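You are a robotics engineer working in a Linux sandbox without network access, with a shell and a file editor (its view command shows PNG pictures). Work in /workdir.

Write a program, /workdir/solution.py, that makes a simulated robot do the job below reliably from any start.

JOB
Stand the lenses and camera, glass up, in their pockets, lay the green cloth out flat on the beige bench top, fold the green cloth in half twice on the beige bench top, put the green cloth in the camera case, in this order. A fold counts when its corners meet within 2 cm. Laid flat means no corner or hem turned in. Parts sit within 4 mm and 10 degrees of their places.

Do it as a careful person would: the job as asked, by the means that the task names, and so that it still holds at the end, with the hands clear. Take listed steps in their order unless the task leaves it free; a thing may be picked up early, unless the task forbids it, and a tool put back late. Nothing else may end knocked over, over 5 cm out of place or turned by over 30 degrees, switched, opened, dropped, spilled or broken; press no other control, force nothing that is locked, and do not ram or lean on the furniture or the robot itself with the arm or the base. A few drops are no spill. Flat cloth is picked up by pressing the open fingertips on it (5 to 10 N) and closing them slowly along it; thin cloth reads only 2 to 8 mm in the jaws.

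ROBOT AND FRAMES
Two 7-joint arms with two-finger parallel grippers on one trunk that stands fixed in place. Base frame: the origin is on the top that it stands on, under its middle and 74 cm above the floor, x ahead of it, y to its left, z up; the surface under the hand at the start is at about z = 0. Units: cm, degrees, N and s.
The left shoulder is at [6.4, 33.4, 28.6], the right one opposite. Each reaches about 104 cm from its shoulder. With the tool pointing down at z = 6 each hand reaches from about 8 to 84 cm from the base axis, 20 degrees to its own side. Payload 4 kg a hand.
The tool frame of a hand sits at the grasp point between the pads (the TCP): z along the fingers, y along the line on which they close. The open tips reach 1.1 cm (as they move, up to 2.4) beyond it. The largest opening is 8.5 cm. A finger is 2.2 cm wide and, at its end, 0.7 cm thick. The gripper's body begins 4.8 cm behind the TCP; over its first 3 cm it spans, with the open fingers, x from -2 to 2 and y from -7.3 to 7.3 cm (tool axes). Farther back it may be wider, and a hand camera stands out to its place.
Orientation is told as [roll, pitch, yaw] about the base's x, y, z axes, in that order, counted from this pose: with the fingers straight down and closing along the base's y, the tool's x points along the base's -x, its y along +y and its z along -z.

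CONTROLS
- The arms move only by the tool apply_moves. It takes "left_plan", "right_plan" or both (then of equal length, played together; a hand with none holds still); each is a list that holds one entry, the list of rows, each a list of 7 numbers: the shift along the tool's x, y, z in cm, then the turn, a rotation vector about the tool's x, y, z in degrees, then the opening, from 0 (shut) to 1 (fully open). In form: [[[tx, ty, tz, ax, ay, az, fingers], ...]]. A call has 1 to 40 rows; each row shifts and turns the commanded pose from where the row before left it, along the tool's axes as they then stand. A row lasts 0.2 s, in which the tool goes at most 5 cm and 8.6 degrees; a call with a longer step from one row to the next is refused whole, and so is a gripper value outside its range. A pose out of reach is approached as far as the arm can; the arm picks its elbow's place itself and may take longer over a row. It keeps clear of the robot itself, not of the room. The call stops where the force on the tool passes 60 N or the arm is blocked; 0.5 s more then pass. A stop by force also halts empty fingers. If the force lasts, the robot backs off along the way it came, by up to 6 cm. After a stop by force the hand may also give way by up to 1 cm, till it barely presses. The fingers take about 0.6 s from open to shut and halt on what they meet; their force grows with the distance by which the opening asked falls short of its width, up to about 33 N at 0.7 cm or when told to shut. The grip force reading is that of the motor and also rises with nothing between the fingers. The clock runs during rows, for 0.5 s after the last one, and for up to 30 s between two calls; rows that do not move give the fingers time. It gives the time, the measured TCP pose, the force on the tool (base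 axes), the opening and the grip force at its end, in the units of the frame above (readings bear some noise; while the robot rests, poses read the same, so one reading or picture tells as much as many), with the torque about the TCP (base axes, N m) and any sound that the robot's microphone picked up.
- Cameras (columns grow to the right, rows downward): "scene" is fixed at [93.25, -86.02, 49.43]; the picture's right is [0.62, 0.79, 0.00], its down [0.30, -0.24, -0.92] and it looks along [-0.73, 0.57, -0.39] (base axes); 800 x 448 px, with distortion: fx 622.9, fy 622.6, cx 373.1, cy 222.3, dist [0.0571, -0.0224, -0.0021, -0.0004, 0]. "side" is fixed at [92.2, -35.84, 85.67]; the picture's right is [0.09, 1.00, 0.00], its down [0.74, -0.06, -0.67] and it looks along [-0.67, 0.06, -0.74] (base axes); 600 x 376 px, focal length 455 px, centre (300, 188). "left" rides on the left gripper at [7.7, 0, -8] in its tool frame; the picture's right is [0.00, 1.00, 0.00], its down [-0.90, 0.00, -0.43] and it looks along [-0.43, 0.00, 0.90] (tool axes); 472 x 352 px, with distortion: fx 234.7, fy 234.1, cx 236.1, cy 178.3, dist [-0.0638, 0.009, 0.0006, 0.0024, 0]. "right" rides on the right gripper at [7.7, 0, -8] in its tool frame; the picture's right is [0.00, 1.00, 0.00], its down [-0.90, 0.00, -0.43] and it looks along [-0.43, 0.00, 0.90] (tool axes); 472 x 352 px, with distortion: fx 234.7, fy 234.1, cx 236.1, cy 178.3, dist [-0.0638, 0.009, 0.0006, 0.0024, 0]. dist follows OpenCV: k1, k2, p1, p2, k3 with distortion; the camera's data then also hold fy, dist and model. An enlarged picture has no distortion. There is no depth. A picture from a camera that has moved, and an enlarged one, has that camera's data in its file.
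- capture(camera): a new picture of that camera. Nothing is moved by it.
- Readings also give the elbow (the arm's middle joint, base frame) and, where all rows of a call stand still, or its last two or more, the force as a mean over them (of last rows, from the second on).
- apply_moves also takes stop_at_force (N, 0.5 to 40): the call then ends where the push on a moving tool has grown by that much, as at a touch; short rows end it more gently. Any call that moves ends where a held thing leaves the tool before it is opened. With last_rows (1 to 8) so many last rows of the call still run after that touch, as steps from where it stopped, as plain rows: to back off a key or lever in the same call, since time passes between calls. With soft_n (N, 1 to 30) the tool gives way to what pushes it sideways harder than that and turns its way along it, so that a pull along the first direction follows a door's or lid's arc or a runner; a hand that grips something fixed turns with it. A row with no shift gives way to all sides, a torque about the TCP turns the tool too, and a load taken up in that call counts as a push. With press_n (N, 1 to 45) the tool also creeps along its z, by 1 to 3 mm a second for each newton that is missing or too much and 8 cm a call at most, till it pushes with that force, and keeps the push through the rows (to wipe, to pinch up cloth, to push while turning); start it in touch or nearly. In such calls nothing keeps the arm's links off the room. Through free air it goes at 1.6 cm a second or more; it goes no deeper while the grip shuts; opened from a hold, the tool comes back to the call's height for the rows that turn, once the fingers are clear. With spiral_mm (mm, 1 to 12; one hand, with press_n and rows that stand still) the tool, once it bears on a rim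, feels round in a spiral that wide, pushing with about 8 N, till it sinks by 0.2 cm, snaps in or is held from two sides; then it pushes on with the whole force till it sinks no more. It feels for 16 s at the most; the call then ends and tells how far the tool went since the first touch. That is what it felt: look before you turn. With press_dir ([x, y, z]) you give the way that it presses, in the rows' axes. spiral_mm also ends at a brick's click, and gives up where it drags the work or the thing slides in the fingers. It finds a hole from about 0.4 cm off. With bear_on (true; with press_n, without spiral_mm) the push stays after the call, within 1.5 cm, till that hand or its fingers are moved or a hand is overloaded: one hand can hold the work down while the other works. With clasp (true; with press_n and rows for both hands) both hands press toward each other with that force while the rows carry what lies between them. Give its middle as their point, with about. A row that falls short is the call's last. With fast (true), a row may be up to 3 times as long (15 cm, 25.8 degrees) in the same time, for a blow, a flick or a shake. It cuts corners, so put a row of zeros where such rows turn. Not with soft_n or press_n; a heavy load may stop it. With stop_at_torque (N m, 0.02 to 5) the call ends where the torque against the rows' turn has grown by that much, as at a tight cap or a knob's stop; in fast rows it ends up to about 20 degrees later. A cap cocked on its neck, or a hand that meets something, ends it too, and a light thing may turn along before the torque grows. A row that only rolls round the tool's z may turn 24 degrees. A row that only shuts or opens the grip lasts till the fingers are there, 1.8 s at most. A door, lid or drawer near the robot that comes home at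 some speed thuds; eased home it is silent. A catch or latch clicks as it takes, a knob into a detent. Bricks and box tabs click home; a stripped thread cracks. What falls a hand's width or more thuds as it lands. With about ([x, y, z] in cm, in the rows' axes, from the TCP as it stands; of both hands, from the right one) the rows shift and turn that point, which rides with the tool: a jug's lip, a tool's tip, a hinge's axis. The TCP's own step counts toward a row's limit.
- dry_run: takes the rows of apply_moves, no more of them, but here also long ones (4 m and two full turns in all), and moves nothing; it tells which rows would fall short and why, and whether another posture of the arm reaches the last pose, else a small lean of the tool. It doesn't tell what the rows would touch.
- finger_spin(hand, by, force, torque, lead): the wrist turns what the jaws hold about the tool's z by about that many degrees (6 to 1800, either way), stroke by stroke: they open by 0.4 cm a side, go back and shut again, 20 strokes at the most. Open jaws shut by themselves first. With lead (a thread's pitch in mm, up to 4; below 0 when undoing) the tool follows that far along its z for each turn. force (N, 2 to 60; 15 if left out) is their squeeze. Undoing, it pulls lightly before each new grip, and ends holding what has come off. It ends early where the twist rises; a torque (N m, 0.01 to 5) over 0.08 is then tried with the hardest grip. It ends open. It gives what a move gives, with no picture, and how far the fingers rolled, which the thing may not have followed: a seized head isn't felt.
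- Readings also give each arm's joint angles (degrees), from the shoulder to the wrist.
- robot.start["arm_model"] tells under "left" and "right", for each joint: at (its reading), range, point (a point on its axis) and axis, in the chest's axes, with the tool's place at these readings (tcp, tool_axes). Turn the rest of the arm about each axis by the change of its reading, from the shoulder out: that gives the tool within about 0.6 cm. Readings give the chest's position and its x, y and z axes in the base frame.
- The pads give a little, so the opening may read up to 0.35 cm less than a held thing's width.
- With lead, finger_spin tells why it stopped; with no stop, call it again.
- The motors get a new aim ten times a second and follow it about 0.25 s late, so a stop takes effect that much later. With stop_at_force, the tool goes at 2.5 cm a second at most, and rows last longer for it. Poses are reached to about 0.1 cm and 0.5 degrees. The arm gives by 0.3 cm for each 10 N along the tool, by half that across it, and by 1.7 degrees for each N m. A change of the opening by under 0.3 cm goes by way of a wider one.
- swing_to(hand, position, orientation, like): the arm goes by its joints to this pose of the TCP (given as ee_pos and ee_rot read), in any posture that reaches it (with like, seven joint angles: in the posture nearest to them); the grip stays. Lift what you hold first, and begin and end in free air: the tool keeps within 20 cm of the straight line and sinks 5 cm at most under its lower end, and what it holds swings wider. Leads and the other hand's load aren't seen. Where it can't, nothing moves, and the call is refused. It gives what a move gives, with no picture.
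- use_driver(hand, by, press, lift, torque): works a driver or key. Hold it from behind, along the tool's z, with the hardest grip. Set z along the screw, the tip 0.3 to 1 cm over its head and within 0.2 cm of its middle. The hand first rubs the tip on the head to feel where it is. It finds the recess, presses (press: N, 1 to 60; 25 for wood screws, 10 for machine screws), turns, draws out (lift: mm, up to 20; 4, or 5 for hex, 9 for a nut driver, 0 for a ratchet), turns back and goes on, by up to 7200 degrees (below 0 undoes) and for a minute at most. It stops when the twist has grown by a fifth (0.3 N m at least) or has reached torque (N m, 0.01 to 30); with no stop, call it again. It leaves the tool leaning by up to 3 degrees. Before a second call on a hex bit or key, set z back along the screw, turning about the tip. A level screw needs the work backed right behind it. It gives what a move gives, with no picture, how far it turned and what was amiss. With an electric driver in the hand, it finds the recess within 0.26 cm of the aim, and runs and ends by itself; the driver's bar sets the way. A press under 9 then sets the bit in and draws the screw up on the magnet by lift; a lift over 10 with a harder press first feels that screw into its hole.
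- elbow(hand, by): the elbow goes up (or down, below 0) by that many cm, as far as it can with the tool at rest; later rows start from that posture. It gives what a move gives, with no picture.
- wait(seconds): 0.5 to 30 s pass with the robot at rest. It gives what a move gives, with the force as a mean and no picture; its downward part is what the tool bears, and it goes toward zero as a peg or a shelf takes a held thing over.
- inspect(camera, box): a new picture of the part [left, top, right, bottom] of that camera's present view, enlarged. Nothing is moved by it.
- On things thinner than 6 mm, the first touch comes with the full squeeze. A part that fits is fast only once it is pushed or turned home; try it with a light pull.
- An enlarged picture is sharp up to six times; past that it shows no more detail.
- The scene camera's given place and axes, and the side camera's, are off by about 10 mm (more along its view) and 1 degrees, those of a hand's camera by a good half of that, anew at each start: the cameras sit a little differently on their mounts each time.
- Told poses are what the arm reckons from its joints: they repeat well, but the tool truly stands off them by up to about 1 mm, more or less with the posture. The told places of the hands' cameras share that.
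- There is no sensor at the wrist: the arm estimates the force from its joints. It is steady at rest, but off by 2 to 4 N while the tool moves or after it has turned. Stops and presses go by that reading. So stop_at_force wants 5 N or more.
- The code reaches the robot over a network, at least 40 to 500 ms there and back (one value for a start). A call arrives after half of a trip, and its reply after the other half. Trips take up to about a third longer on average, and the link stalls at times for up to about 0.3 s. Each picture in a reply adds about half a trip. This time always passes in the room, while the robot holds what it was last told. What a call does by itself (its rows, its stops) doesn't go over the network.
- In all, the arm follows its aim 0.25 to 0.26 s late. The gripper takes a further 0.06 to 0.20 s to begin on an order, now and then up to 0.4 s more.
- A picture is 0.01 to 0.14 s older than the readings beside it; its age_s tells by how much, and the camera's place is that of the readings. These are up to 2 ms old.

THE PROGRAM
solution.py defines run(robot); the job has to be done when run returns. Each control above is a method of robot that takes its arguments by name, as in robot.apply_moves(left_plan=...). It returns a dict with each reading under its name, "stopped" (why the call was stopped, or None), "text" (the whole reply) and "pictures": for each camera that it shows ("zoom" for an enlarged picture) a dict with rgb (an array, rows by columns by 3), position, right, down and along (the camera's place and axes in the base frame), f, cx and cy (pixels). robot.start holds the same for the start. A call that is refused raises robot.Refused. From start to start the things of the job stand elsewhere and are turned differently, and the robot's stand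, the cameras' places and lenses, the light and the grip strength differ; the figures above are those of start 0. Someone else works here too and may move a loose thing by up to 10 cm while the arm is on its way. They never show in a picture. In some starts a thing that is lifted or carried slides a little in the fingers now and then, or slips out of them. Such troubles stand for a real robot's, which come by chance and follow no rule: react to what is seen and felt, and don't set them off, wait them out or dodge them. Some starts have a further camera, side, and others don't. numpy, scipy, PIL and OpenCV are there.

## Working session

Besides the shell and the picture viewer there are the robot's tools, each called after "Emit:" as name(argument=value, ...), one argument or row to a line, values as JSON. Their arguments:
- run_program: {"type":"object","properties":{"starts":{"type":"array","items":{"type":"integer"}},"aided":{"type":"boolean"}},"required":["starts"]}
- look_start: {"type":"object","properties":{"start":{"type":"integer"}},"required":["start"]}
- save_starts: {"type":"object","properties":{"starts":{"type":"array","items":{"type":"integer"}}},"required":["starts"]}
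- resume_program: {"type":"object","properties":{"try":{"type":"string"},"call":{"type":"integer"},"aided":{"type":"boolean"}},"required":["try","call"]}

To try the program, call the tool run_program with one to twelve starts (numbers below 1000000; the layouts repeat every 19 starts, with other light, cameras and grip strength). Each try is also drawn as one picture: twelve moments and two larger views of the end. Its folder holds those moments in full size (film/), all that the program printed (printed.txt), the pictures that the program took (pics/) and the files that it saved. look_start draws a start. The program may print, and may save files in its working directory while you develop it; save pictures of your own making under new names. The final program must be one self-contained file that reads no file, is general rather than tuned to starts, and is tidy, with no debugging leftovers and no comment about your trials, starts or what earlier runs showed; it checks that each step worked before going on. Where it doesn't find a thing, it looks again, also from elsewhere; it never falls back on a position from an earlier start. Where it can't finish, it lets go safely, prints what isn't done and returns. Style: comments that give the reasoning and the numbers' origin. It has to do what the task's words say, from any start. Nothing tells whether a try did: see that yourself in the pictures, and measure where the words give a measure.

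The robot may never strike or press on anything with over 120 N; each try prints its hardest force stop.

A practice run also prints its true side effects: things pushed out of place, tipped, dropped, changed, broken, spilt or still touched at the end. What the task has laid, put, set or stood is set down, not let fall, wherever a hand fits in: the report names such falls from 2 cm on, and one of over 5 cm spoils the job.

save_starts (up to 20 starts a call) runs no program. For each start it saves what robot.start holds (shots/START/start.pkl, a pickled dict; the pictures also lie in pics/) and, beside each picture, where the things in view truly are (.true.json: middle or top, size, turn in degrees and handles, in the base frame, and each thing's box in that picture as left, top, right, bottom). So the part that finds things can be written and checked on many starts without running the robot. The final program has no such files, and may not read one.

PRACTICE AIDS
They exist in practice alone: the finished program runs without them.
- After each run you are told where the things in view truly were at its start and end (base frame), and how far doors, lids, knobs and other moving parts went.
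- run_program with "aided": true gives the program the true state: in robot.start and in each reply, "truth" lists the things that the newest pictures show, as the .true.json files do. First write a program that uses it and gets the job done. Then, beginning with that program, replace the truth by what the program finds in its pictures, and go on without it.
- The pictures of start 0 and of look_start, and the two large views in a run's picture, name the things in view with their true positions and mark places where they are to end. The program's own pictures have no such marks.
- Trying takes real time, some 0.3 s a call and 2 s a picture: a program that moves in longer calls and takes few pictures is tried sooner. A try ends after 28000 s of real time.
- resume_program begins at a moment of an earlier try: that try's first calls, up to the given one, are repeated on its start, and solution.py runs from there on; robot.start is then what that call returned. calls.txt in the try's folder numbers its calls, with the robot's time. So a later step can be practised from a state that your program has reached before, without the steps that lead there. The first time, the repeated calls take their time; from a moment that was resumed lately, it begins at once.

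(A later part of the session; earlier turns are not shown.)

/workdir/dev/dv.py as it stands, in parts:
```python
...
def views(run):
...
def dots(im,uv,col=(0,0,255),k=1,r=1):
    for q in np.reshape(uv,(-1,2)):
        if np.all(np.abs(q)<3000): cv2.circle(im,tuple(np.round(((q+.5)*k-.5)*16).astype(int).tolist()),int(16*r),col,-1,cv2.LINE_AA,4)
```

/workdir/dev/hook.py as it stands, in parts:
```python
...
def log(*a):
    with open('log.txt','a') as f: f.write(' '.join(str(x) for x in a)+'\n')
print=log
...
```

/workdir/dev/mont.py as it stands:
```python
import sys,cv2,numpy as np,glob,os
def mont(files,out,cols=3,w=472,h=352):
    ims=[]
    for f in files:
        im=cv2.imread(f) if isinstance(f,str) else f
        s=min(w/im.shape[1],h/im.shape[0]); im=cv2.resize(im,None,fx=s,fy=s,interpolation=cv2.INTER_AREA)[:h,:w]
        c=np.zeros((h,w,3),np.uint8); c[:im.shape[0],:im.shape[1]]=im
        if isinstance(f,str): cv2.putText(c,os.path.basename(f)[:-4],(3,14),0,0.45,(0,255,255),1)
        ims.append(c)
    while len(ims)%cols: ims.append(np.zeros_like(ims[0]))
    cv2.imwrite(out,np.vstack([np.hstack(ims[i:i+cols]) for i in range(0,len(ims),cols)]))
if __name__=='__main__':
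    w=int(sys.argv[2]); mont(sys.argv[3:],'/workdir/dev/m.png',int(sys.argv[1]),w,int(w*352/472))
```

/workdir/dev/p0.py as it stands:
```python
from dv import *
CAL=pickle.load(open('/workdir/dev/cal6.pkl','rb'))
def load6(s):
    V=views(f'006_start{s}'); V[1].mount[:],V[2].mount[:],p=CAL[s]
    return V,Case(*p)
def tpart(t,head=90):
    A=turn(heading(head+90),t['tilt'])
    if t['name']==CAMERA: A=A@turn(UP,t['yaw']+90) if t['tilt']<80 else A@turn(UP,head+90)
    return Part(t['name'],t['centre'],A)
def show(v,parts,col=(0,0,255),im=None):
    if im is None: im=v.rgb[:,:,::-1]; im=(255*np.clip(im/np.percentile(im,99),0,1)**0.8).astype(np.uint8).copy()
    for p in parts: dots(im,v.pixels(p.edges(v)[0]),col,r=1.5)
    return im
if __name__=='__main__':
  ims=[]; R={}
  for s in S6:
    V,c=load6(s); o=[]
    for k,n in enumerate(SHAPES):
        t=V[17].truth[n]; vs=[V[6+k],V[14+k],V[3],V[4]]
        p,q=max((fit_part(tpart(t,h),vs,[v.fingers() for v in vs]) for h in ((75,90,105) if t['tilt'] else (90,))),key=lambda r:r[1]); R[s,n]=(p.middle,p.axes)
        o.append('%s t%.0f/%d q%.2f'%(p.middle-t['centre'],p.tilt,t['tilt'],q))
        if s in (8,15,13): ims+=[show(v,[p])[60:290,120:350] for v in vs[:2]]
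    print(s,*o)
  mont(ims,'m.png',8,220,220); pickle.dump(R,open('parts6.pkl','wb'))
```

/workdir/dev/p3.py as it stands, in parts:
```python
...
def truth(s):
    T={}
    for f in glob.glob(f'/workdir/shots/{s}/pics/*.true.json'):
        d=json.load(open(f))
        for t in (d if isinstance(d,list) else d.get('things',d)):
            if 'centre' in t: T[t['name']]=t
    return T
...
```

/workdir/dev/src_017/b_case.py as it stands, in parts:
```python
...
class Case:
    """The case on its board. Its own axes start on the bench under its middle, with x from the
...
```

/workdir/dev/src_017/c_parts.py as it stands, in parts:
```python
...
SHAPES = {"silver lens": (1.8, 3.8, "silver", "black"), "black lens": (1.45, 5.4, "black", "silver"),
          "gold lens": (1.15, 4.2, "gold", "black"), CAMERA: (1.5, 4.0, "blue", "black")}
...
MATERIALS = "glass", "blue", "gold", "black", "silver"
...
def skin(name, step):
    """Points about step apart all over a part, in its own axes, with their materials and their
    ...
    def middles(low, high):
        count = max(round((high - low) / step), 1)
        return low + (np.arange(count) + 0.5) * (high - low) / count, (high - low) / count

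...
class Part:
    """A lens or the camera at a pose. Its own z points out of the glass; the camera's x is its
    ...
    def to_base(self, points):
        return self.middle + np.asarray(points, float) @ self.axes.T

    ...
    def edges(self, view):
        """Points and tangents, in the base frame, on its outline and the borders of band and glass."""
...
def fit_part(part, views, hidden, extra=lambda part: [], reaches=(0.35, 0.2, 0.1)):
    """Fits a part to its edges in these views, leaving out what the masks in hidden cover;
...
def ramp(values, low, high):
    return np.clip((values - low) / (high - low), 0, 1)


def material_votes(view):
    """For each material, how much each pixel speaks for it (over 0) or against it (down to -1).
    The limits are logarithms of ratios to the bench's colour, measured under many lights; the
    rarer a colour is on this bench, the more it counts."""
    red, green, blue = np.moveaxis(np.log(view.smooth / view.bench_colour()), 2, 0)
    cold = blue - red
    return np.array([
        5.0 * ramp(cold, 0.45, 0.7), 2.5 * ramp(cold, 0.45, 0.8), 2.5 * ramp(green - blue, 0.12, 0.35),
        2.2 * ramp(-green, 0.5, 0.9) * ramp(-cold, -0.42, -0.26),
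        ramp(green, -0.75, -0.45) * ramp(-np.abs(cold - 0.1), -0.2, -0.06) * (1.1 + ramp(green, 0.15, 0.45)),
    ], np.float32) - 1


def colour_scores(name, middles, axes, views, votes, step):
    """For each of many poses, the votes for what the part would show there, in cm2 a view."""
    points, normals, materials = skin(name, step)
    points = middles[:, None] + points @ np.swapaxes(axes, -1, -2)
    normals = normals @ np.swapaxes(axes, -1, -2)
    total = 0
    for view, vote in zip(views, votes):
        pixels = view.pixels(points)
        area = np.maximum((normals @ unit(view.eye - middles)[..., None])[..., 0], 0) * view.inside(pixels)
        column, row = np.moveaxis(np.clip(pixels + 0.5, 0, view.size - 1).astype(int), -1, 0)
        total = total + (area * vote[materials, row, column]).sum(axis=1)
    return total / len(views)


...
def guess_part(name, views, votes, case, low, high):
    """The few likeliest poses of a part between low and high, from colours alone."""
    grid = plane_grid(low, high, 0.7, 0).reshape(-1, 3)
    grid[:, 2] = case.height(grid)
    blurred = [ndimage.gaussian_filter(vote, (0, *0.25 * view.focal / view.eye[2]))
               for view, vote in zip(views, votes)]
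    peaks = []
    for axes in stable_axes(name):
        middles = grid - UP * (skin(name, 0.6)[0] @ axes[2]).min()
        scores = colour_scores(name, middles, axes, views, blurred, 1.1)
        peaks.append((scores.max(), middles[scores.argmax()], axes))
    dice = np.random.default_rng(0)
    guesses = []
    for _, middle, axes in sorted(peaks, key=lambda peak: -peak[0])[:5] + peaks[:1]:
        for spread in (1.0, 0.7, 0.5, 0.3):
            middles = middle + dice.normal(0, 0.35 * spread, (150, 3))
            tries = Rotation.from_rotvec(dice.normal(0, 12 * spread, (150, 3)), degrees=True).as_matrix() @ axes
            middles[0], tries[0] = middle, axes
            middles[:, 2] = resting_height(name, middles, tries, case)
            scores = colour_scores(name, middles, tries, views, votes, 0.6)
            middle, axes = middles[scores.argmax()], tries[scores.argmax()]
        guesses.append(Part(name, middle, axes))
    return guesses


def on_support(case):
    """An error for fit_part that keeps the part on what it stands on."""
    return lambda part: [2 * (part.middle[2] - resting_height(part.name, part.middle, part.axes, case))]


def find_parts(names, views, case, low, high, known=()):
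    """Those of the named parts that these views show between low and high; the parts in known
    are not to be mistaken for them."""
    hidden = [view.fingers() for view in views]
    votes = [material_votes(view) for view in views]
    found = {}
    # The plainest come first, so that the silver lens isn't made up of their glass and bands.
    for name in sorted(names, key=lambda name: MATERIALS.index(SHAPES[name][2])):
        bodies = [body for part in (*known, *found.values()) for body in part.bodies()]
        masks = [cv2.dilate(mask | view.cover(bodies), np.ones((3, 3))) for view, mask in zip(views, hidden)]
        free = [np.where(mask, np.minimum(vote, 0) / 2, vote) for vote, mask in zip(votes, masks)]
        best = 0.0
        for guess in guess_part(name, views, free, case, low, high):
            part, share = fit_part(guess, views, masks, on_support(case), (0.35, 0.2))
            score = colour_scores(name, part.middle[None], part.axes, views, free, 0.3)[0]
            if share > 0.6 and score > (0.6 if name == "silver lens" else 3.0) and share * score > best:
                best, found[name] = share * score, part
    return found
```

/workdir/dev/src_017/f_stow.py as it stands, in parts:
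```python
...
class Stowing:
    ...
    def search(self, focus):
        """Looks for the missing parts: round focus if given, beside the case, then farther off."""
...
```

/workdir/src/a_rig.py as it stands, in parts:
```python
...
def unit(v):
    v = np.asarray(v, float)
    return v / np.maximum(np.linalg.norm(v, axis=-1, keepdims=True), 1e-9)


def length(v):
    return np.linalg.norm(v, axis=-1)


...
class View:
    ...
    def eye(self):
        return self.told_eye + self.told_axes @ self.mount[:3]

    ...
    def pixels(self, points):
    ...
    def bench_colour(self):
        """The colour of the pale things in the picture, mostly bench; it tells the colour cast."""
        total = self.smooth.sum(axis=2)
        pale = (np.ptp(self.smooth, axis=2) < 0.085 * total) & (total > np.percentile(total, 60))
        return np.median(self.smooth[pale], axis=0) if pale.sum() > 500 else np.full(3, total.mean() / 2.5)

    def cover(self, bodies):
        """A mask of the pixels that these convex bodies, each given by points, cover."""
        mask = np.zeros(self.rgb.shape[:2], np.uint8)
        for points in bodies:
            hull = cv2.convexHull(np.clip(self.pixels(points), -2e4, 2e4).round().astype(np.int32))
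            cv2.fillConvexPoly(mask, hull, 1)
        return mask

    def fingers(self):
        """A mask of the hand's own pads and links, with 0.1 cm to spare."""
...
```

View /workdir/dev/m.png

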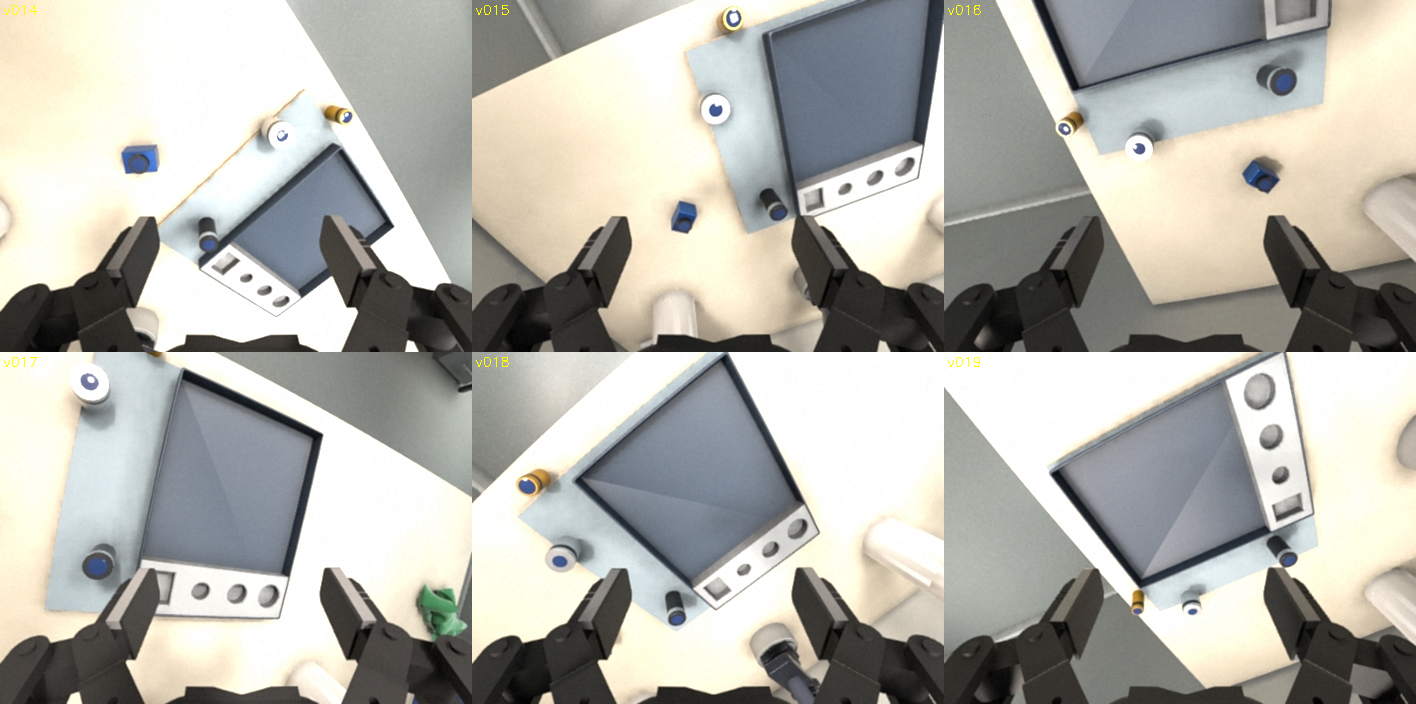

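```bash
cd /workdir/dev; cat > p4.py <<'E'
# silver-lens candidates in search views of full runs
from dv import *
import re
from multiprocessing import Pool
def job(d):
    run=os.path.basename(d); V=views(run); L=open(d+'/log.txt').read().split('\n'); ns=[]; out=[]; k=0
    for l in L:
        if l.startswith('calibrated left'): case=Case(*map(float,re.search(r'\[(.*?)\]',l)[1].split()))
        if l.startswith('   view'): ns.append(int(l.split()[1]))
        if l.startswith('found'):
            k+=1
            if k>int(sys.argv[1]): break
            vs=[V[n] for n in ns[-3:]]; spot=case.to_base([*((4, 22), (2, 0), (0, 42), (2, -25), (-14, 15))[k-1],2]); low,high=(max(spot[0]-26,8),spot[1]-20),(58,spot[1]+20)
            f=find_parts([n for n in SHAPES if n!='silver lens'],vs,case,low,high)
            bodies=[b for p in f.values() for b in p.bodies()]; votes=[material_votes(v) for v in vs]
            masks=[cv2.dilate(v.fingers()|v.cover(bodies),np.ones((3,3))) for v in vs]; free=[np.where(m,np.minimum(v,0)/2,v) for v,m in zip(votes,masks)]
            t=vs[-1].truth['silver lens']['centre']; r=[]
            for g in guess_part('silver lens',vs,free,case,low,high):
                p,sh=fit_part(g,vs,masks,on_support(case),(0.35,0.2)); sc=colour_scores('silver lens',p.middle[None],p.axes,vs,free,0.3)[0]
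                r.append((sh*sc,'d%.1f t%.0f sh%.2f sc%.1f'%(length(p.middle-t),p.tilt,sh,sc)))
            out.append(f'{run} {k} '+' | '.join(x[1] for x in sorted(r,reverse=True)[:int(sys.argv[2])]))
        if l.startswith('shift'): break
    return '\n'.join(out)
ds=[d for a in sys.argv[3:] for d in sorted(glob.glob('/workdir/runs/'+a))]
for o in Pool(2).imap(job,ds): print(o)
E
OMP_NUM_THREADS=1 python3 p4.py 5 6 018_start62; OMP_NUM_THREADS=1 python3 p4.py 1 2 '018_start*' '010_start*'; sed -n 1,75p ../src/c_parts.py
```

```text
018_start62 1 d35.4 t126 sh0.00 sc-0.5 | d35.2 t130 sh0.00 sc-0.7 | d34.4 t127 sh0.00 sc-0.6 | d5.9 t161 sh0.05 sc-0.8 | d33.8 t119 sh0.12 sc-0.8 | d0.8 t22 sh0.50 sc-1.2
018_start62 2 d12.1 t176 sh0.19 sc0.3 | d5.1 t131 sh0.07 sc0.4 | d4.9 t125 sh0.12 sc0.2 | d40.2 t152 sh0.00 sc0.1 | d37.8 t25 sh0.00 sc-1.5 | d15.5 t130 sh0.04 sc-0.3
018_start62 3 d15.1 t142 sh0.17 sc0.6 | d14.8 t144 sh0.15 sc0.6 | d13.7 t137 sh0.14 sc0.6 | d13.6 t144 sh0.10 sc0.6 | d11.4 t159 sh0.00 sc0.4 | d14.9 t88 sh0.05 sc-0.5
018_start62 4 d65.3 t146 sh0.00 sc-0.9 | d31.8 t16 sh0.14 sc-0.6 | d30.3 t98 sh0.15 sc-1.3 | d31.7 t19 sh0.29 sc-1.1 | d32.1 t89 sh0.34 sc-1.8 | d31.2 t80 sh0.50 sc-1.4
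018_start62 5 d19.9 t95 sh0.23 sc0.3 | d19.4 t88 sh0.20 sc0.4 | d20.2 t50 sh0.17 sc0.3 | d19.3 t108 sh0.17 sc0.2 | d19.4 t91 sh0.12 sc0.3 | d35.9 t141 sh0.00 sc0.9
018_start62 1 d35.4 t126 sh0.00 sc-0.5 | d35.2 t130 sh0.00 sc-0.7
018_start63 1 d0.0 t0 sh0.83 sc1.8 | d0.1 t2 sh0.83 sc1.5
018_start64 1 d0.1 t2 sh0.79 sc6.3 | d0.1 t3 sh0.80 sc5.9
018_start65 1 d0.1 t21 sh0.83 sc4.4 | d0.1 t23 sh0.80 sc3.8
018_start66 1 d0.1 t1 sh0.78 sc1.4 | d0.2 t2 sh0.73 sc1.3
018_start67 1 d0.1 t21 sh0.85 sc6.9 | d0.1 t21 sh0.88 sc6.6
018_start68 1 d0.1 t1 sh0.83 sc3.1 | d0.1 t2 sh0.84 sc2.9
018_start69 1 d0.1 t1 sh0.77 sc5.9 | d0.1 t1 sh0.77 sc5.8
018_start70 1 d0.2 t18 sh0.85 sc4.1 | d0.1 t21 sh0.86 sc3.8
018_start71 1 d0.1 t1 sh0.75 sc3.7 | d0.2 t4 sh0.69 sc3.4
018_start72 1 d0.1 t92 sh0.77 sc0.8 | d21.7 t152 sh0.12 sc0.3
018_start73 1 d0.2 t3 sh0.71 sc4.2 | d0.4 t10 sh0.77 sc3.8
010_start13 1 d0.2 t21 sh0.91 sc5.3 | d0.2 t21 sh0.86 sc5.3
010_start22 1 d0.1 t3 sh0.76 sc3.5 | d0.2 t7 sh0.57 sc3.7
010_start23 1 d0.1 t23 sh0.80 sc3.3 | d0.1 t23 sh0.80 sc3.3
010_start25 1 d0.1 t3 sh0.82 sc2.7 | d0.1 t3 sh0.80 sc2.7
010_start26 1 d0.3 t9 sh0.74 sc0.6 | d0.1 t3 sh0.79 sc0.1
010_start27 1 d0.1 t21 sh0.88 sc3.7 | d0.1 t21 sh0.81 sc3.4
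010_start28 1 d0.1 t4 sh0.78 sc1.0 | d0.2 t1 sh0.79 sc0.9
010_start29 1 d0.1 t20 sh0.80 sc4.5 | d0.3 t18 sh0.75 sc4.6
010_start31 1 d0.0 t0 sh0.80 sc4.2 | d0.0 t2 sh0.69 sc4.2
010_start33 1 d0.0 t2 sh0.74 sc2.3 | d0.5 t16 sh0.71 sc2.3
010_start34 1 d0.1 t90 sh0.71 sc0.9 | d21.7 t151 sh0.21 sc0.3
010_start37 1 d0.2 t5 sh0.78 sc4.7 | d0.3 t10 sh0.70 sc4.3


# ---------------------------------------------------------------- seeing the lenses and the camera

CAMERA = "blue camera"
# Radius, height, body and band; for the camera, half of its short side. From enlarged pictures.
SHAPES = {"silver lens": (1.8, 3.8, "silver", "black"), "black lens": (1.45, 5.4, "black", "silver"),
          "gold lens": (1.15, 4.2, "gold", "black"), CAMERA: (1.5, 4.0, "blue", "black")}
CAMERA_HALF_LENGTH, BARREL_RADIUS, BARREL_HEIGHT, GLASS_RADIUS = 2.1, 1.25, 0.9, 0.9
BAND = 0.5, 1.2  # from the glass end
MATERIALS = "glass", "blue", "gold", "black", "silver"


def circle(radius, z, count):
    angles = np.arange(count) * 2 * np.pi / count
    return np.c_[radius * np.cos(angles), radius * np.sin(angles), np.full(count, z)]


@functools.lru_cache(None)
def skin(name, step):
    """Points about step apart all over a part, in its own axes, with their materials and their
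    normals, each as long as the area that its point stands for."""
    radius, height, body, band = SHAPES[name]
    top = height / 2
    patches = []

    def middles(low, high):
        count = max(round((high - low) / step), 1)
        return low + (np.arange(count) + 0.5) * (high - low) / count, (high - low) / count

    def tube(r, low, high, material):
        heights, span = middles(low, high)
        for z in heights:
            count = round(2 * np.pi * r / step)
            patches.append((circle(r, z, count), circle(2 * np.pi * r / count * span, 0, count), material))

    def disc(inner, outer, z, material):
        radii, span = middles(inner, outer)
        for r in radii:
            count = max(round(2 * np.pi * r / step), 3)
            patches.append((circle(r, z, count), circle(0, np.sign(z) * 2 * np.pi * r / count * span, count),
                            material))

    disc(0, GLASS_RADIUS, top, "glass")
    if name == CAMERA:
        disc(GLASS_RADIUS, BARREL_RADIUS, top, band)
        tube(BARREL_RADIUS, top - BARREL_HEIGHT, top, band)
        ends = np.array([(-CAMERA_HALF_LENGTH, CAMERA_HALF_LENGTH), (-radius, radius),
                         (-top, top - BARREL_HEIGHT)])
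        for axis, end in np.ndindex(3, 2):
            lines, spans = zip(*[([ends[k, end]], 1) if k == axis else middles(*ends[k]) for k in range(3)])
            points = np.stack(np.meshgrid(*lines), axis=-1).reshape(-1, 3)
            points = points[(points[:, 2] < ends[2, 1]) | (length(points[:, :2]) > BARREL_RADIUS)]
            normal = np.eye(3)[axis] * (2 * end - 1) * np.prod(spans)
            patches.append((points, np.tile(normal, (len(points), 1)), body))
    else:
        disc(GLASS_RADIUS, radius, top, body)
        tube(radius, top - BAND[0], top, body)
        tube(radius, top - BAND[1], top - BAND[0], band)
        tube(radius, -top, top - BAND[1], body)
        disc(0, radius, -top, body)
    points, normals, materials = zip(*patches)
    return (np.vstack(points), np.vstack(normals),
            np.repeat([MATERIALS.index(m) for m in materials], [len(p) for p in points]))


class Part:
    """A lens or the camera at a pose. Its own z points out of the glass; the camera's x is its
    long side."""

    def __init__(self, name, middle, axes):
        self.name, self.middle, self.axes = name, np.asarray(middle, float), axes
        self.radius, self.height = SHAPES[name][:2]
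        self.axis = axes[:, 2]
        self.tilt = np.degrees(np.arccos(np.clip(axes[2, 2], -1, 1)))
```

```bash
cd /workdir/dev; cat > p5.py <<'E'
from dv import *
ims=[]
for run,ns in (('018_start62',(14,15,16,17,18)),('010_start26',(14,15,16)),('018_start66',(14,15,16)),('018_start72',(14,15,16)),('010_start28',(14,15,16))):
  V=views(run)
  for n in ns:
    v=V[n]; t=v.truth['silver lens']['centre']; p=Part('silver lens',t,np.eye(3)); vo=material_votes(v)
    P,N,M=skin('silver lens',0.3); P=P+t; a=np.maximum(N@unit(v.eye-t),0); uv=v.pixels(P); c,r=np.clip(uv+.5,0,v.size-1).astype(int).T
    print(run,n,v.bench_colour(),[(MATERIALS[m],round(float((a*vo[M,r,c])[M==m].sum()),1),np.median(v.smooth[r,c][(M==m)&(a>0.02)],axis=0).round().tolist()) for m in (0,3,4)])
    u=v.pixels(t).astype(int); ims.append(cv2.resize(cv2.getRectSubPix(v.rgb[:,:,::-1].copy(),(50,50),u.tolist()),(200,200),interpolation=0))
mont(ims,'m.png',6,200,200)
E
OMP_NUM_THREADS=1 python3 p5.py 2>/dev/null
```

```text
018_start62 14 [266.52 266.54 265.95] [('glass', -2.3, [237.0, 240.0, 252.0]), ('black', -0.9, [183.0, 172.0, 159.0]), ('silver', -5.3, [259.0, 243.0, 218.0])]
018_start62 15 [266.05 260.56 236.26] [('glass', 2.8, [118.0, 132.0, 169.0]), ('black', -0.7, [182.0, 178.0, 167.0]), ('silver', 0.1, [260.0, 258.0, 256.0])]
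018_start62 16 [252.82 235.79 217.56] [('glass', 0.3, [160.0, 165.0, 187.0]), ('black', -0.2, [116.0, 120.0, 119.0]), ('silver', -1.4, [164.0, 174.0, 177.0])]
018_start62 17 [266.36 266.08 254.16] [('glass', -2.4, [165.0, 169.0, 197.0]), ('black', -0.1, [132.0, 135.0, 134.0]), ('silver', -1.2, [178.0, 179.0, 179.0])]
018_start62 18 [266.55 266.49 265.41] [('glass', 2.2, [106.0, 118.0, 155.0]), ('black', 1.1, [101.0, 107.0, 108.0]), ('silver', -5.2, [175.0, 182.0, 184.0])]
010_start26 14 [199.21 208.95 211.3 ] [('glass', 0.4, [117.0, 136.0, 174.0]), ('black', 0.6, [79.0, 89.0, 99.0]), ('silver', -4.0, [146.0, 156.0, 161.0])]
010_start26 15 [187.37 196.22 198.03] [('glass', 5.7, [64.0, 86.0, 136.0]), ('black', -0.5, [118.0, 134.0, 148.0]), ('silver', 1.1, [233.0, 254.0, 263.0])]
010_start26 16 [159.9  169.25 170.4 ] [('glass', 0.2, [102.0, 116.0, 151.0]), ('black', -0.2, [69.0, 82.0, 94.0]), ('silver', -1.8, [102.0, 121.0, 139.0])]
018_start66 14 [194.42 191.18 182.19] [('glass', -0.9, [133.0, 144.0, 168.0]), ('black', -0.5, [111.0, 110.0, 106.0]), ('silver', 2.9, [201.0, 202.0, 201.0])]
018_start66 15 [181.02 177.99 173.76] [('glass', 6.2, [48.0, 64.0, 103.0]), ('black', -0.6, [110.0, 109.0, 101.0]), ('silver', -2.6, [148.0, 147.0, 140.0])]
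018_start66 16 [166.95 166.93 166.17] [('glass', 4.8, [48.0, 63.0, 103.0]), ('black', -0.0, [88.0, 86.0, 80.0]), ('silver', -4.7, [146.0, 144.0, 137.0])]
018_start72 14 [156.5  154.11 146.39] [('glass', -2.5, [229.0, 234.0, 235.0]), ('black', -0.4, [132.0, 134.0, 134.0]), ('silver', -0.6, [105.0, 105.0, 104.0])]
018_start72 15 [151.86 149.14 141.59] [('glass', -2.3, [130.0, 134.0, 138.0]), ('black', -0.8, [105.0, 105.0, 101.0]), ('silver', -0.2, [118.0, 117.0, 111.0])]
018_start72 16 [140.06 139.63 139.13] [('glass', -2.2, [132.0, 136.0, 140.0]), ('black', -1.2, [112.0, 112.0, 107.0]), ('silver', -5.3, [109.0, 109.0, 104.0])]
010_start28 14 [195.13 183.16 166.15] [('glass', -2.3, [140.0, 145.0, 158.0]), ('black', -0.8, [175.0, 171.0, 164.0]), ('silver', 3.3, [213.0, 207.0, 195.0])]
010_start28 15 [176.31 165.57 152.28] [('glass', 5.5, [48.0, 59.0, 89.0]), ('black', -0.7, [104.0, 98.0, 86.0]), ('silver', -2.5, [135.0, 129.0, 117.0])]
010_start28 16 [176.49 167.02 155.91] [('glass', 3.4, [58.0, 67.0, 95.0]), ('black', -0.3, [102.0, 95.0, 85.0]), ('silver', -4.1, [145.0, 137.0, 124.0])]
```

View /workdir/dev/m.png

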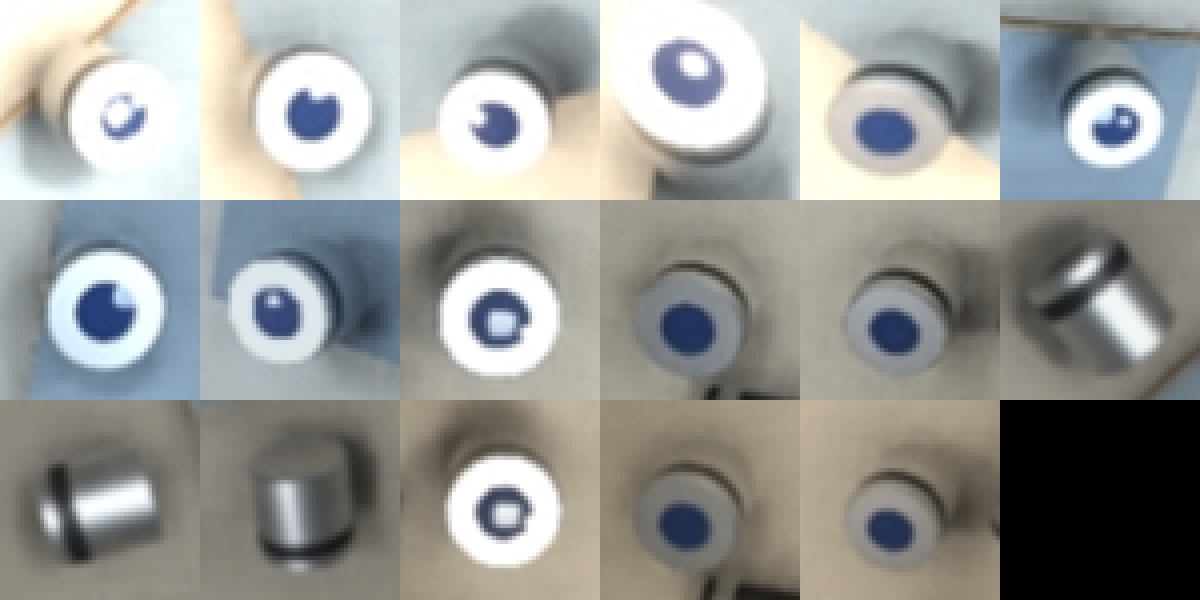

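```bash
cd /workdir; python3 - <<'E'
p='src/c_parts.py'; s=open(p).read()
old=s[s.index("    cold = blue - red\n    return np.array(["):s.index("def colour_scores")]
new='''    cold = blue - red
    glass = ramp(ndimage.grey_closing(cold, 7), 0.42, 0.65)  # closing fills the lamp's gleam on it
    black = np.maximum(ramp(-green, 0.5, 0.9), ramp(ndimage.black_tophat(green, 7), 0.15, 0.5))  # a band is thin
    # Bare metal mirrors the bench or the lamp, so its colour says little.
    silver = ramp(green, -0.75, -0.45) * (0.6 * ramp(-cold, -0.4, -0.2) + ramp(-np.abs(cold - 0.1), -0.2, -0.06)
                                          * (0.4 + ramp(green, 0.15, 0.45)))
    return np.array([5.0 * glass, 2.5 * ramp(cold, 0.45, 0.8), 2.5 * ramp(green - blue, 0.12, 0.35),
                     2.2 * black * ramp(-cold, -0.42, -0.26), silver], np.float32) - 1


'''
open(p,'w').write(s.replace(old,new))
E
cd dev; OMP_NUM_THREADS=1 python3 p4.py 5 6 018_start62; OMP_NUM_THREADS=1 python3 p4.py 1 6 '018_start*' '010_start*' | cut -c1-170; cat p2.py
```

```text
018_start62 1 d35.6 t127 sh0.00 sc-0.6 | d35.0 t127 sh0.00 sc-0.6 | d34.6 t126 sh0.00 sc-0.7 | d6.5 t171 sh0.05 sc-1.4 | d17.7 t17 sh0.37 sc-0.7 | d17.9 t24 sh0.33 sc-1.2
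018_start62 2 d42.7 t136 sh0.00 sc-0.7 | d41.1 t128 sh0.00 sc-0.6 | d40.5 t144 sh0.00 sc-0.6 | d40.0 t131 sh0.00 sc-0.6 | d35.0 t147 sh0.09 sc-0.6 | d0.3 t9 sh0.57 sc-0.8
018_start62 3 d43.9 t44 sh0.00 sc-1.7 | d14.9 t117 sh0.00 sc-0.3 | d14.6 t78 sh0.00 sc-0.7 | d14.4 t122 sh0.00 sc-0.4 | d11.9 t159 sh0.00 sc-0.9 | d14.6 t116 sh0.23 sc-0.9
018_start62 4 d68.8 t129 sh0.00 sc-1.0 | d65.9 t130 sh0.00 sc-0.8 | d65.6 t131 sh0.00 sc-0.8 | d65.5 t81 sh0.00 sc-1.7 | d64.8 t146 sh0.00 sc-0.9 | d31.9 t21 sh0.29 sc-1.3
018_start62 5 d25.4 t170 sh0.00 sc0.0 | d25.0 t90 sh0.00 sc-0.0 | d25.0 t90 sh0.00 sc-0.0 | d25.0 t0 sh0.00 sc-0.0 | d25.0 t0 sh0.00 sc-0.0 | d24.9 t90 sh0.00 sc0.0
018_start62 1 d35.6 t127 sh0.00 sc-0.6 | d35.0 t127 sh0.00 sc-0.6 | d34.6 t126 sh0.00 sc-0.7 | d6.5 t171 sh0.05 sc-1.4 | d17.7 t17 sh0.37 sc-0.7 | d17.9 t24 sh0.33 sc-1.2
018_start63 1 d0.1 t4 sh0.83 sc3.9 | d0.0 t0 sh0.83 sc3.5 | d28.3 t144 sh0.23 sc-0.1 | d28.3 t36 sh0.24 sc-0.5 | d29.1 t125 sh0.31 sc-1.1 | d27.3 t97 sh0.25 sc-1.4
018_start64 1 d0.1 t2 sh0.79 sc6.5 | d0.1 t3 sh0.80 sc6.0 | d0.3 t171 sh0.71 sc2.0 | d0.8 t154 sh0.63 sc1.7 | d1.1 t140 sh0.50 sc1.5 | d0.8 t133 sh0.45 sc1.3
018_start65 1 d0.1 t21 sh0.82 sc4.7 | d0.1 t21 sh0.81 sc4.4 | d28.9 t128 sh0.03 sc-0.7 | d29.5 t128 sh0.06 sc-0.7 | d23.5 t139 sh0.07 sc-0.7 | d29.3 t75 sh0.07 sc-1.2
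018_start66 1 d0.4 t14 sh0.75 sc4.1 | d0.2 t7 sh0.72 sc4.1 | d19.6 t141 sh0.08 sc-0.7 | d32.4 t134 sh0.05 sc-1.7 | d33.1 t119 sh0.09 sc-1.7 | d32.8 t96 sh0.09 sc-2.1
018_start67 1 d0.1 t21 sh0.87 sc7.2 | d0.1 t21 sh0.83 sc7.2 | d30.1 t147 sh0.23 sc-0.3 | d33.2 t118 sh0.17 sc-1.4 | d28.2 t87 sh0.17 sc-1.6 | d28.8 t89 sh0.24 sc-1.6
018_start68 1 d0.1 t2 sh0.83 sc4.3 | d0.1 t1 sh0.83 sc4.3 | d20.2 t143 sh0.26 sc-0.3 | d23.1 t125 sh0.18 sc-1.1 | d19.4 t97 sh0.24 sc-1.5 | d20.0 t123 sh0.35 sc-1.6
018_start69 1 d0.1 t1 sh0.81 sc6.4 | d0.1 t1 sh0.77 sc6.4 | d0.1 t176 sh0.73 sc2.1 | d2.3 t141 sh0.22 sc0.9 | d2.7 t97 sh0.22 sc0.8 | d2.7 t117 sh0.14 sc0.9
018_start70 1 d0.1 t21 sh0.84 sc4.9 | d0.2 t17 sh0.84 sc4.5 | d15.4 t142 sh0.04 sc-0.3 | d16.3 t141 sh0.06 sc-0.4 | d16.0 t151 sh0.07 sc-0.5 | d23.6 t133 sh0.17 sc-0.3
018_start71 1 d0.1 t1 sh0.75 sc5.2 | d0.1 t0 sh0.75 sc4.8 | d29.3 t92 sh0.07 sc-1.8 | d30.4 t83 sh0.08 sc-1.7 | d28.1 t98 sh0.09 sc-1.9 | d27.9 t99 sh0.12 sc-1.6
018_start72 1 d0.1 t92 sh0.78 sc2.7 | d0.1 t91 sh0.75 sc2.7 | d0.1 t91 sh0.72 sc2.6 | d1.2 t165 sh0.41 sc-0.3 | d0.4 t90 sh0.31 sc-0.6 | d27.0 t41 sh0.23 sc-2.6
018_start73 1 d0.1 t3 sh0.74 sc4.4 | d0.3 t8 sh0.71 sc4.5 | d0.5 t164 sh0.70 sc1.8 | d2.5 t129 sh0.30 sc1.1 | d2.1 t129 sh0.29 sc0.9 | d2.6 t120 sh0.24 sc0.8
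010_start13 1 d0.2 t21 sh0.91 sc5.8 | d0.2 t21 sh0.89 sc5.8 | d27.3 t147 sh0.13 sc-0.3 | d27.5 t131 sh0.10 sc-0.5 | d28.6 t131 sh0.15 sc-0.4 | d26.0 t85 sh0.22 sc-1.4
010_start22 1 d0.1 t2 sh0.76 sc5.7 | d0.1 t3 sh0.76 sc5.3 | d27.1 t124 sh0.15 sc-0.8 | d41.6 t129 sh0.07 sc-1.7 | d42.9 t89 sh0.12 sc-1.8 | d42.9 t90 sh0.12 sc-1.9
010_start23 1 d0.2 t19 sh0.77 sc3.9 | d0.4 t13 sh0.64 sc3.0 | d32.2 t131 sh0.16 sc-1.2 | d31.9 t44 sh0.28 sc-0.9 | d33.6 t146 sh0.30 sc-1.0 | d31.5 t154 sh0.28 sc-1.1
010_start25 1 d0.1 t3 sh0.80 sc3.9 | d0.1 t4 sh0.81 sc3.3 | d28.6 t143 sh0.24 sc-0.2 | d28.3 t36 sh0.14 sc-0.5 | d27.5 t93 sh0.21 sc-1.4 | d29.1 t134 sh0.35 sc-1.2
010_start26 1 d0.0 t3 sh0.74 sc1.7 | d0.6 t17 sh0.69 sc1.4 | d38.2 t101 sh0.00 sc-1.8 | d36.4 t96 sh0.00 sc-2.0 | d35.4 t96 sh0.00 sc-2.0 | d17.7 t88 sh0.19 sc-2.2
010_start27 1 d0.1 t21 sh0.86 sc4.8 | d0.1 t21 sh0.85 sc4.7 | d27.0 t116 sh0.08 sc-0.5 | d24.3 t149 sh0.17 sc-0.6 | d30.5 t127 sh0.18 sc-0.6 | d30.5 t125 sh0.20 sc-0.7
010_start28 1 d0.1 t4 sh0.78 sc2.9 | d0.2 t1 sh0.79 sc2.4 | d28.4 t96 sh0.00 sc-1.7 | d30.7 t125 sh0.06 sc-1.3 | d28.5 t76 sh0.07 sc-2.1 | d30.0 t56 sh0.07 sc-2.4
010_start29 1 d0.2 t20 sh0.80 sc5.5 | d0.3 t18 sh0.75 sc5.2 | d23.4 t135 sh0.05 sc-0.2 | d23.2 t136 sh0.04 sc-0.2 | d22.8 t134 sh0.10 sc-0.3 | d30.7 t150 sh0.23 sc-0.1
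010_start31 1 d0.0 t2 sh0.69 sc5.0 | d0.0 t2 sh0.69 sc4.9 | d0.0 t179 sh0.68 sc2.0 | d2.0 t114 sh0.33 sc0.9 | d2.2 t110 sh0.34 sc0.8 | d2.6 t97 sh0.28 sc0.7
010_start33 1 d0.1 t3 sh0.70 sc4.0 | d0.1 t2 sh0.72 sc3.8 | d22.6 t141 sh0.03 sc-1.0 | d27.5 t129 sh0.09 sc-1.4 | d28.6 t118 sh0.13 sc-1.6 | d27.5 t83 sh0.13 sc-2.0
010_start34 1 d0.2 t91 sh0.71 sc2.7 | d0.1 t91 sh0.70 sc2.7 | d0.1 t90 sh0.68 sc2.7 | d0.4 t102 sh0.69 sc2.0 | d1.2 t143 sh0.45 sc0.2 | d28.1 t43 sh0.13 sc-1.5
010_start37 1 d0.2 t5 sh0.78 sc5.0 | d0.3 t12 sh0.72 sc4.2 | d19.9 t136 sh0.06 sc-0.6 | d18.8 t127 sh0.20 sc-1.0 | d31.8 t105 sh0.19 sc-1.5 | d0.6 t160 sh0.70 sc-1.2
from p0 import *
import dv,time
R=pickle.load(open('parts6.pkl','rb'))
for s in map(int,sys.argv[2:]):
    V,c=load6(s); dv.DEBUG=D=[]; t=time.time()
    F=find_parts(SHAPES,[V[int(n)] for n in sys.argv[1]],c,(12,c.pose[1]+5),(58,c.pose[1]+42))
    o=[]
    for n in SHAPES:
        T=Part(n,*R[s,n]); err=lambda p:(length(p.middle-T.middle),np.degrees(np.arccos(min(1,p.axis@T.axis)))); good=lambda p:err(p)[0]<0.5 and err(p)[1]<12
        bad=max([(d[2]*d[3],d[2],d[3]) for d in D if d[0]==n and not good(d[1])] or [(0,0,0)])
        g=max([(d[2]*d[3],d[2],d[3]) for d in D if d[0]==n and good(d[1])] or [(0,0,0)])
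        o.append(('%.2f %2.0f%s'%(*err(F[n]),' ' if good(F[n]) else '!') if n in F else 'none!')+' g%.2f/%4.1f b%.2f/%4.1f |'%(*g[1:],*bad[1:]))
    print(s,*o,'%.0fs'%(time.time()-t),flush=True)
```

```bash
cd /workdir/dev; cat > p5.py <<'E'
from dv import *
ims=[]
V=views('018_start62')
for n in (14,15,16,17,18):
    v=V[n]; t=v.truth['silver lens']['centre']; p=Part('silver lens',t,np.eye(3)); vo=material_votes(v)
    P,N,M=skin('silver lens',0.3); P=P+t; a=np.maximum(N@unit(v.eye-t),0); uv=v.pixels(P); c,r=np.clip(uv+.5,0,v.size-1).astype(int).T
    print(n,t,v.bench_colour(),[(MATERIALS[m],round(float((a*vo[M,r,c])[M==m].sum()),1),np.percentile(v.smooth[r,c][(M==m)&(a>0.01)],20,axis=0).round().tolist()) for m in (0,3,4)])
    u=v.pixels(t).astype(int); cr=lambda im:cv2.resize(im[max(u[1]-25,0):u[1]+25,u[0]-25:u[0]+25],None,fx=4,fy=4,interpolation=0)
    im=cr(v.rgb[:,:,::-1]); dots(im,v.pixels(p.edges(v)[0])-u+25,k=4); ims.append(im)
    for m in (0,3,4): ims.append(cr(np.dstack([np.clip(60*(vo[m]+1),0,255).astype(np.uint8)]*3)))
mont(ims,'m.png',8,170,170)
E
OMP_NUM_THREADS=1 python3 p5.py 2>/dev/null
```

```text
14 [45.8, 10.8, 2.8] [266.52 266.54 265.95] [('glass', -2.2, [166.0, 177.0, 205.0]), ('black', -0.5, [162.0, 159.0, 147.0]), ('silver', -2.5, [204.0, 191.0, 178.0])]
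15 [45.8, 10.8, 2.8] [266.05 260.56 236.26] [('glass', 3.4, [77.0, 102.0, 158.0]), ('black', -0.5, [169.0, 165.0, 160.0]), ('silver', -0.3, [191.0, 195.0, 189.0])]
16 [45.8, 10.8, 2.8] [252.82 235.79 217.56] [('glass', 1.1, [93.0, 104.0, 148.0]), ('black', 0.0, [108.0, 109.0, 107.0]), ('silver', -1.8, [125.0, 130.0, 132.0])]
17 [45.8, 10.8, 2.8] [266.36 266.08 254.16] [('glass', -2.4, [145.0, 150.0, 179.0]), ('black', -0.1, [125.0, 126.0, 123.0]), ('silver', -1.7, [140.0, 146.0, 145.0])]
18 [45.8, 10.8, 2.8] [266.55 266.49 265.41] [('glass', 2.5, [78.0, 100.0, 152.0]), ('black', 1.3, [89.0, 96.0, 97.0]), ('silver', -3.3, [141.0, 149.0, 152.0])]
```

View /workdir/dev/m.png

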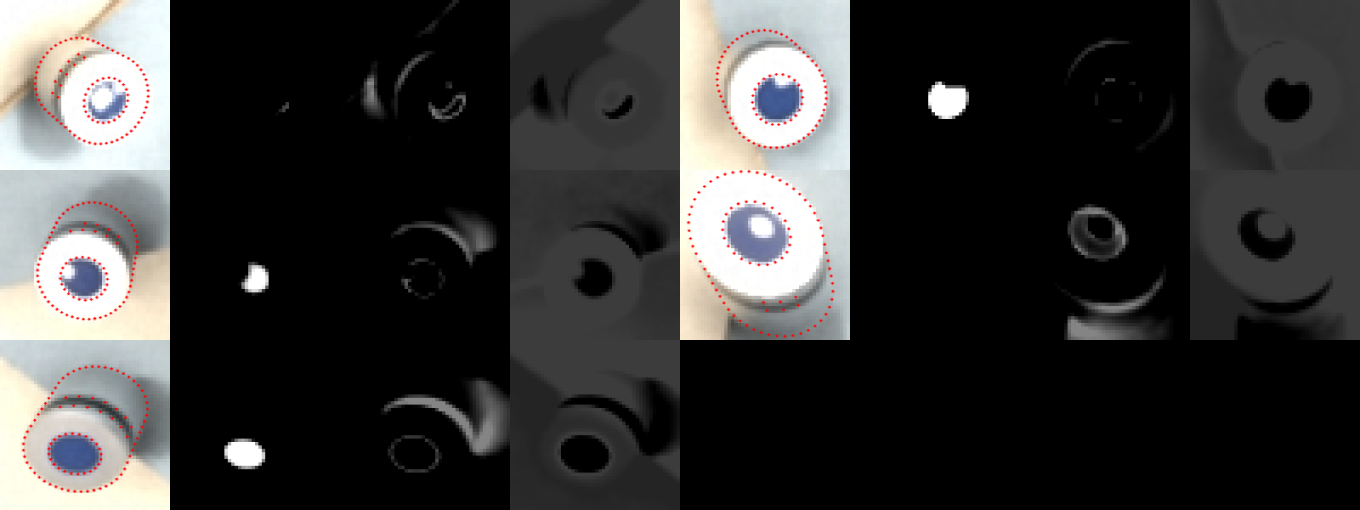

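```bash
cd /workdir; python3 - <<'E'
p='src/c_parts.py'; s=open(p).read()
s=s.replace('''    glass = ramp(ndimage.grey_closing(cold, 7), 0.42, 0.65)  # closing fills the lamp's gleam on it
''','''    filled = ndimage.grey_closing(cold, 7)  # over the lamp's gleam on a glass
    glass = np.maximum(ramp(filled, 0.42, 0.65), 0.8 * ramp(ndimage.white_tophat(filled, 23), 0.14, 0.3))
''')
s=s.replace('''        peaks.append((scores.max(), middles[scores.argmax()], axes))
''','''        for _ in range(1 if peaks else 3):  # upright, the first, is by far the commonest
            peaks.append((scores.max(), middles[scores.argmax()], axes))
            scores[length(middles - peaks[-1][1]) < 4] = -np.inf
''')
s=s.replace("sorted(peaks, key=lambda peak: -peak[0])[:5] + peaks[:1]","peaks[:3] + sorted(peaks[3:], key=lambda peak: -peak[0])[:4]")
s=s.replace('''            if share > 0.6 and score > (0.6 if name == "silver lens" else 3.0) and share * score > best:
                best, found[name] = share * score, part''','''            score += 3.5 * (name == "silver lens")
            if share > 0.6 and score > 3.0 and share * score > best:
                best, found[name] = share * score, part''')
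open(p,'w').write(s)
E
cd dev; sed -i 's/r.append((sh\*sc,/r.append((sh*(sc+3.5),/' p4.py; OMP_NUM_THREADS=1 python3 p4.py 5 4 018_start62; OMP_NUM_THREADS=1 python3 p4.py 1 4 '018_start*' '010_start*' | cut -c1-170
```

```text
018_start62 1 d0.1 t4 sh0.61 sc0.9 | d23.5 t16 sh0.24 sc-1.6 | d6.1 t172 sh0.05 sc-1.4 | d35.7 t127 sh0.00 sc-0.6
018_start62 2 d0.1 t3 sh0.66 sc2.1 | d34.9 t152 sh0.14 sc-0.6 | d41.0 t33 sh0.11 sc-2.1 | d40.8 t144 sh0.00 sc-0.6
018_start62 3 d14.5 t116 sh0.21 sc-0.9 | d13.5 t44 sh0.11 sc-1.2 | d14.3 t80 sh0.02 sc-1.3 | d43.5 t44 sh0.00 sc-1.7
018_start62 4 d31.4 t17 sh0.16 sc-1.2 | d68.8 t131 sh0.00 sc-0.9 | d66.8 t37 sh0.00 sc-1.9 | d65.8 t144 sh0.00 sc-0.8
018_start62 5 d26.7 t0 sh0.00 sc0.0 | d25.2 t165 sh0.00 sc0.0 | d25.0 t90 sh0.00 sc-0.0 | d25.0 t90 sh0.00 sc-0.0
018_start62 1 d0.1 t4 sh0.61 sc0.9 | d23.5 t16 sh0.24 sc-1.6 | d6.1 t172 sh0.05 sc-1.4 | d35.7 t127 sh0.00 sc-0.6
018_start63 1 d0.1 t1 sh0.81 sc7.3 | d28.9 t114 sh0.37 sc-1.4 | d28.9 t159 sh0.22 sc-0.3 | d24.7 t34 sh0.28 sc-1.3
018_start64 1 d0.1 t2 sh0.81 sc8.4 | d0.3 t172 sh0.70 sc2.0 | d0.9 t146 sh0.62 sc2.0 | d0.7 t114 sh0.55 sc0.8
018_start65 1 d0.1 t21 sh0.85 sc7.1 | d29.9 t78 sh0.16 sc-1.2 | d23.7 t142 sh0.08 sc-0.5 | d29.5 t38 sh0.06 sc-1.1
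018_start66 1 d0.1 t2 sh0.78 sc7.3 | d33.3 t115 sh0.19 sc-1.8 | d19.9 t144 sh0.06 sc-0.7 | d32.3 t124 sh0.09 sc-1.7
018_start67 1 d0.1 t20 sh0.85 sc8.6 | d30.3 t153 sh0.27 sc-0.3 | d28.9 t93 sh0.23 sc-1.4 | d28.4 t91 sh0.16 sc-1.4
018_start68 1 d0.2 t7 sh0.78 sc5.5 | d20.6 t154 sh0.22 sc-0.4 | d20.9 t140 sh0.25 sc-1.0 | d17.1 t16 sh0.23 sc-1.3
018_start69 1 d0.1 t2 sh0.73 sc9.4 | d0.2 t176 sh0.73 sc2.2 | d2.2 t111 sh0.32 sc0.9 | d2.3 t118 sh0.21 sc1.0
018_start70 1 d0.2 t19 sh0.85 sc6.7 | d23.2 t124 sh0.11 sc-0.3 | d27.0 t39 sh0.17 sc-2.2 | d16.2 t143 sh0.05 sc-0.4
018_start71 1 d0.1 t3 sh0.75 sc7.9 | d29.4 t89 sh0.09 sc-1.8 | d31.5 t90 sh0.06 sc-1.2 | d28.1 t96 sh0.07 sc-1.6
018_start72 1 d0.1 t91 sh0.78 sc2.7 | d0.1 t91 sh0.77 sc2.7 | d1.1 t140 sh0.42 sc-0.1 | d0.5 t95 sh0.35 sc-0.4
018_start73 1 d0.1 t1 sh0.72 sc9.1 | d0.6 t157 sh0.61 sc2.1 | d2.4 t134 sh0.36 sc1.2 | d2.5 t125 sh0.38 sc0.9
010_start13 1 d0.2 t21 sh0.86 sc7.6 | d28.5 t134 sh0.21 sc-0.5 | d28.8 t129 sh0.20 sc-0.4 | d27.9 t167 sh0.16 sc-0.5
010_start22 1 d0.2 t6 sh0.65 sc7.8 | d28.5 t128 sh0.10 sc-0.4 | d42.1 t122 sh0.12 sc-1.8 | d42.6 t124 sh0.11 sc-1.7
010_start23 1 d0.3 t21 sh0.71 sc6.8 | d31.9 t51 sh0.31 sc-1.1 | d34.1 t118 sh0.28 sc-1.4 | d32.5 t93 sh0.29 sc-1.6
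010_start25 1 d0.1 t1 sh0.73 sc7.8 | d28.8 t153 sh0.22 sc-0.3 | d28.3 t114 sh0.33 sc-1.5 | d27.8 t48 sh0.24 sc-0.9
010_start26 1 d0.0 t3 sh0.77 sc4.0 | d18.8 t77 sh0.16 sc-2.3 | d17.7 t38 sh0.13 sc-2.9 | d37.6 t49 sh0.00 sc-2.4
010_start27 1 d0.1 t21 sh0.86 sc7.1 | d30.3 t128 sh0.15 sc-0.7 | d31.4 t59 sh0.22 sc-1.6 | d29.7 t128 sh0.14 sc-0.8
010_start28 1 d0.1 t1 sh0.78 sc7.5 | d28.9 t83 sh0.12 sc-2.1 | d28.1 t46 sh0.11 sc-2.2 | d30.3 t127 sh0.07 sc-1.3
010_start29 1 d0.1 t19 sh0.79 sc7.4 | d30.5 t151 sh0.25 sc-0.3 | d27.0 t16 sh0.17 sc-1.1 | d22.8 t133 sh0.06 sc-0.1
010_start31 1 d0.0 t2 sh0.77 sc7.8 | d0.1 t179 sh0.73 sc2.0 | d1.9 t124 sh0.37 sc1.2 | d2.1 t112 sh0.31 sc1.0
010_start33 1 d0.0 t0 sh0.70 sc7.1 | d28.6 t118 sh0.14 sc-1.5 | d28.5 t89 sh0.13 sc-1.8 | d29.3 t96 sh0.08 sc-1.7
010_start34 1 d0.2 t91 sh0.68 sc2.6 | d0.2 t97 sh0.71 sc2.4 | d0.3 t102 sh0.64 sc2.3 | d1.2 t161 sh0.51 sc-0.2
010_start37 1 d0.2 t3 sh0.77 sc6.1 | d0.8 t154 sh0.63 sc-1.2 | d18.7 t133 sh0.18 sc-0.8 | d18.5 t131 sh0.17 sc-0.7
```

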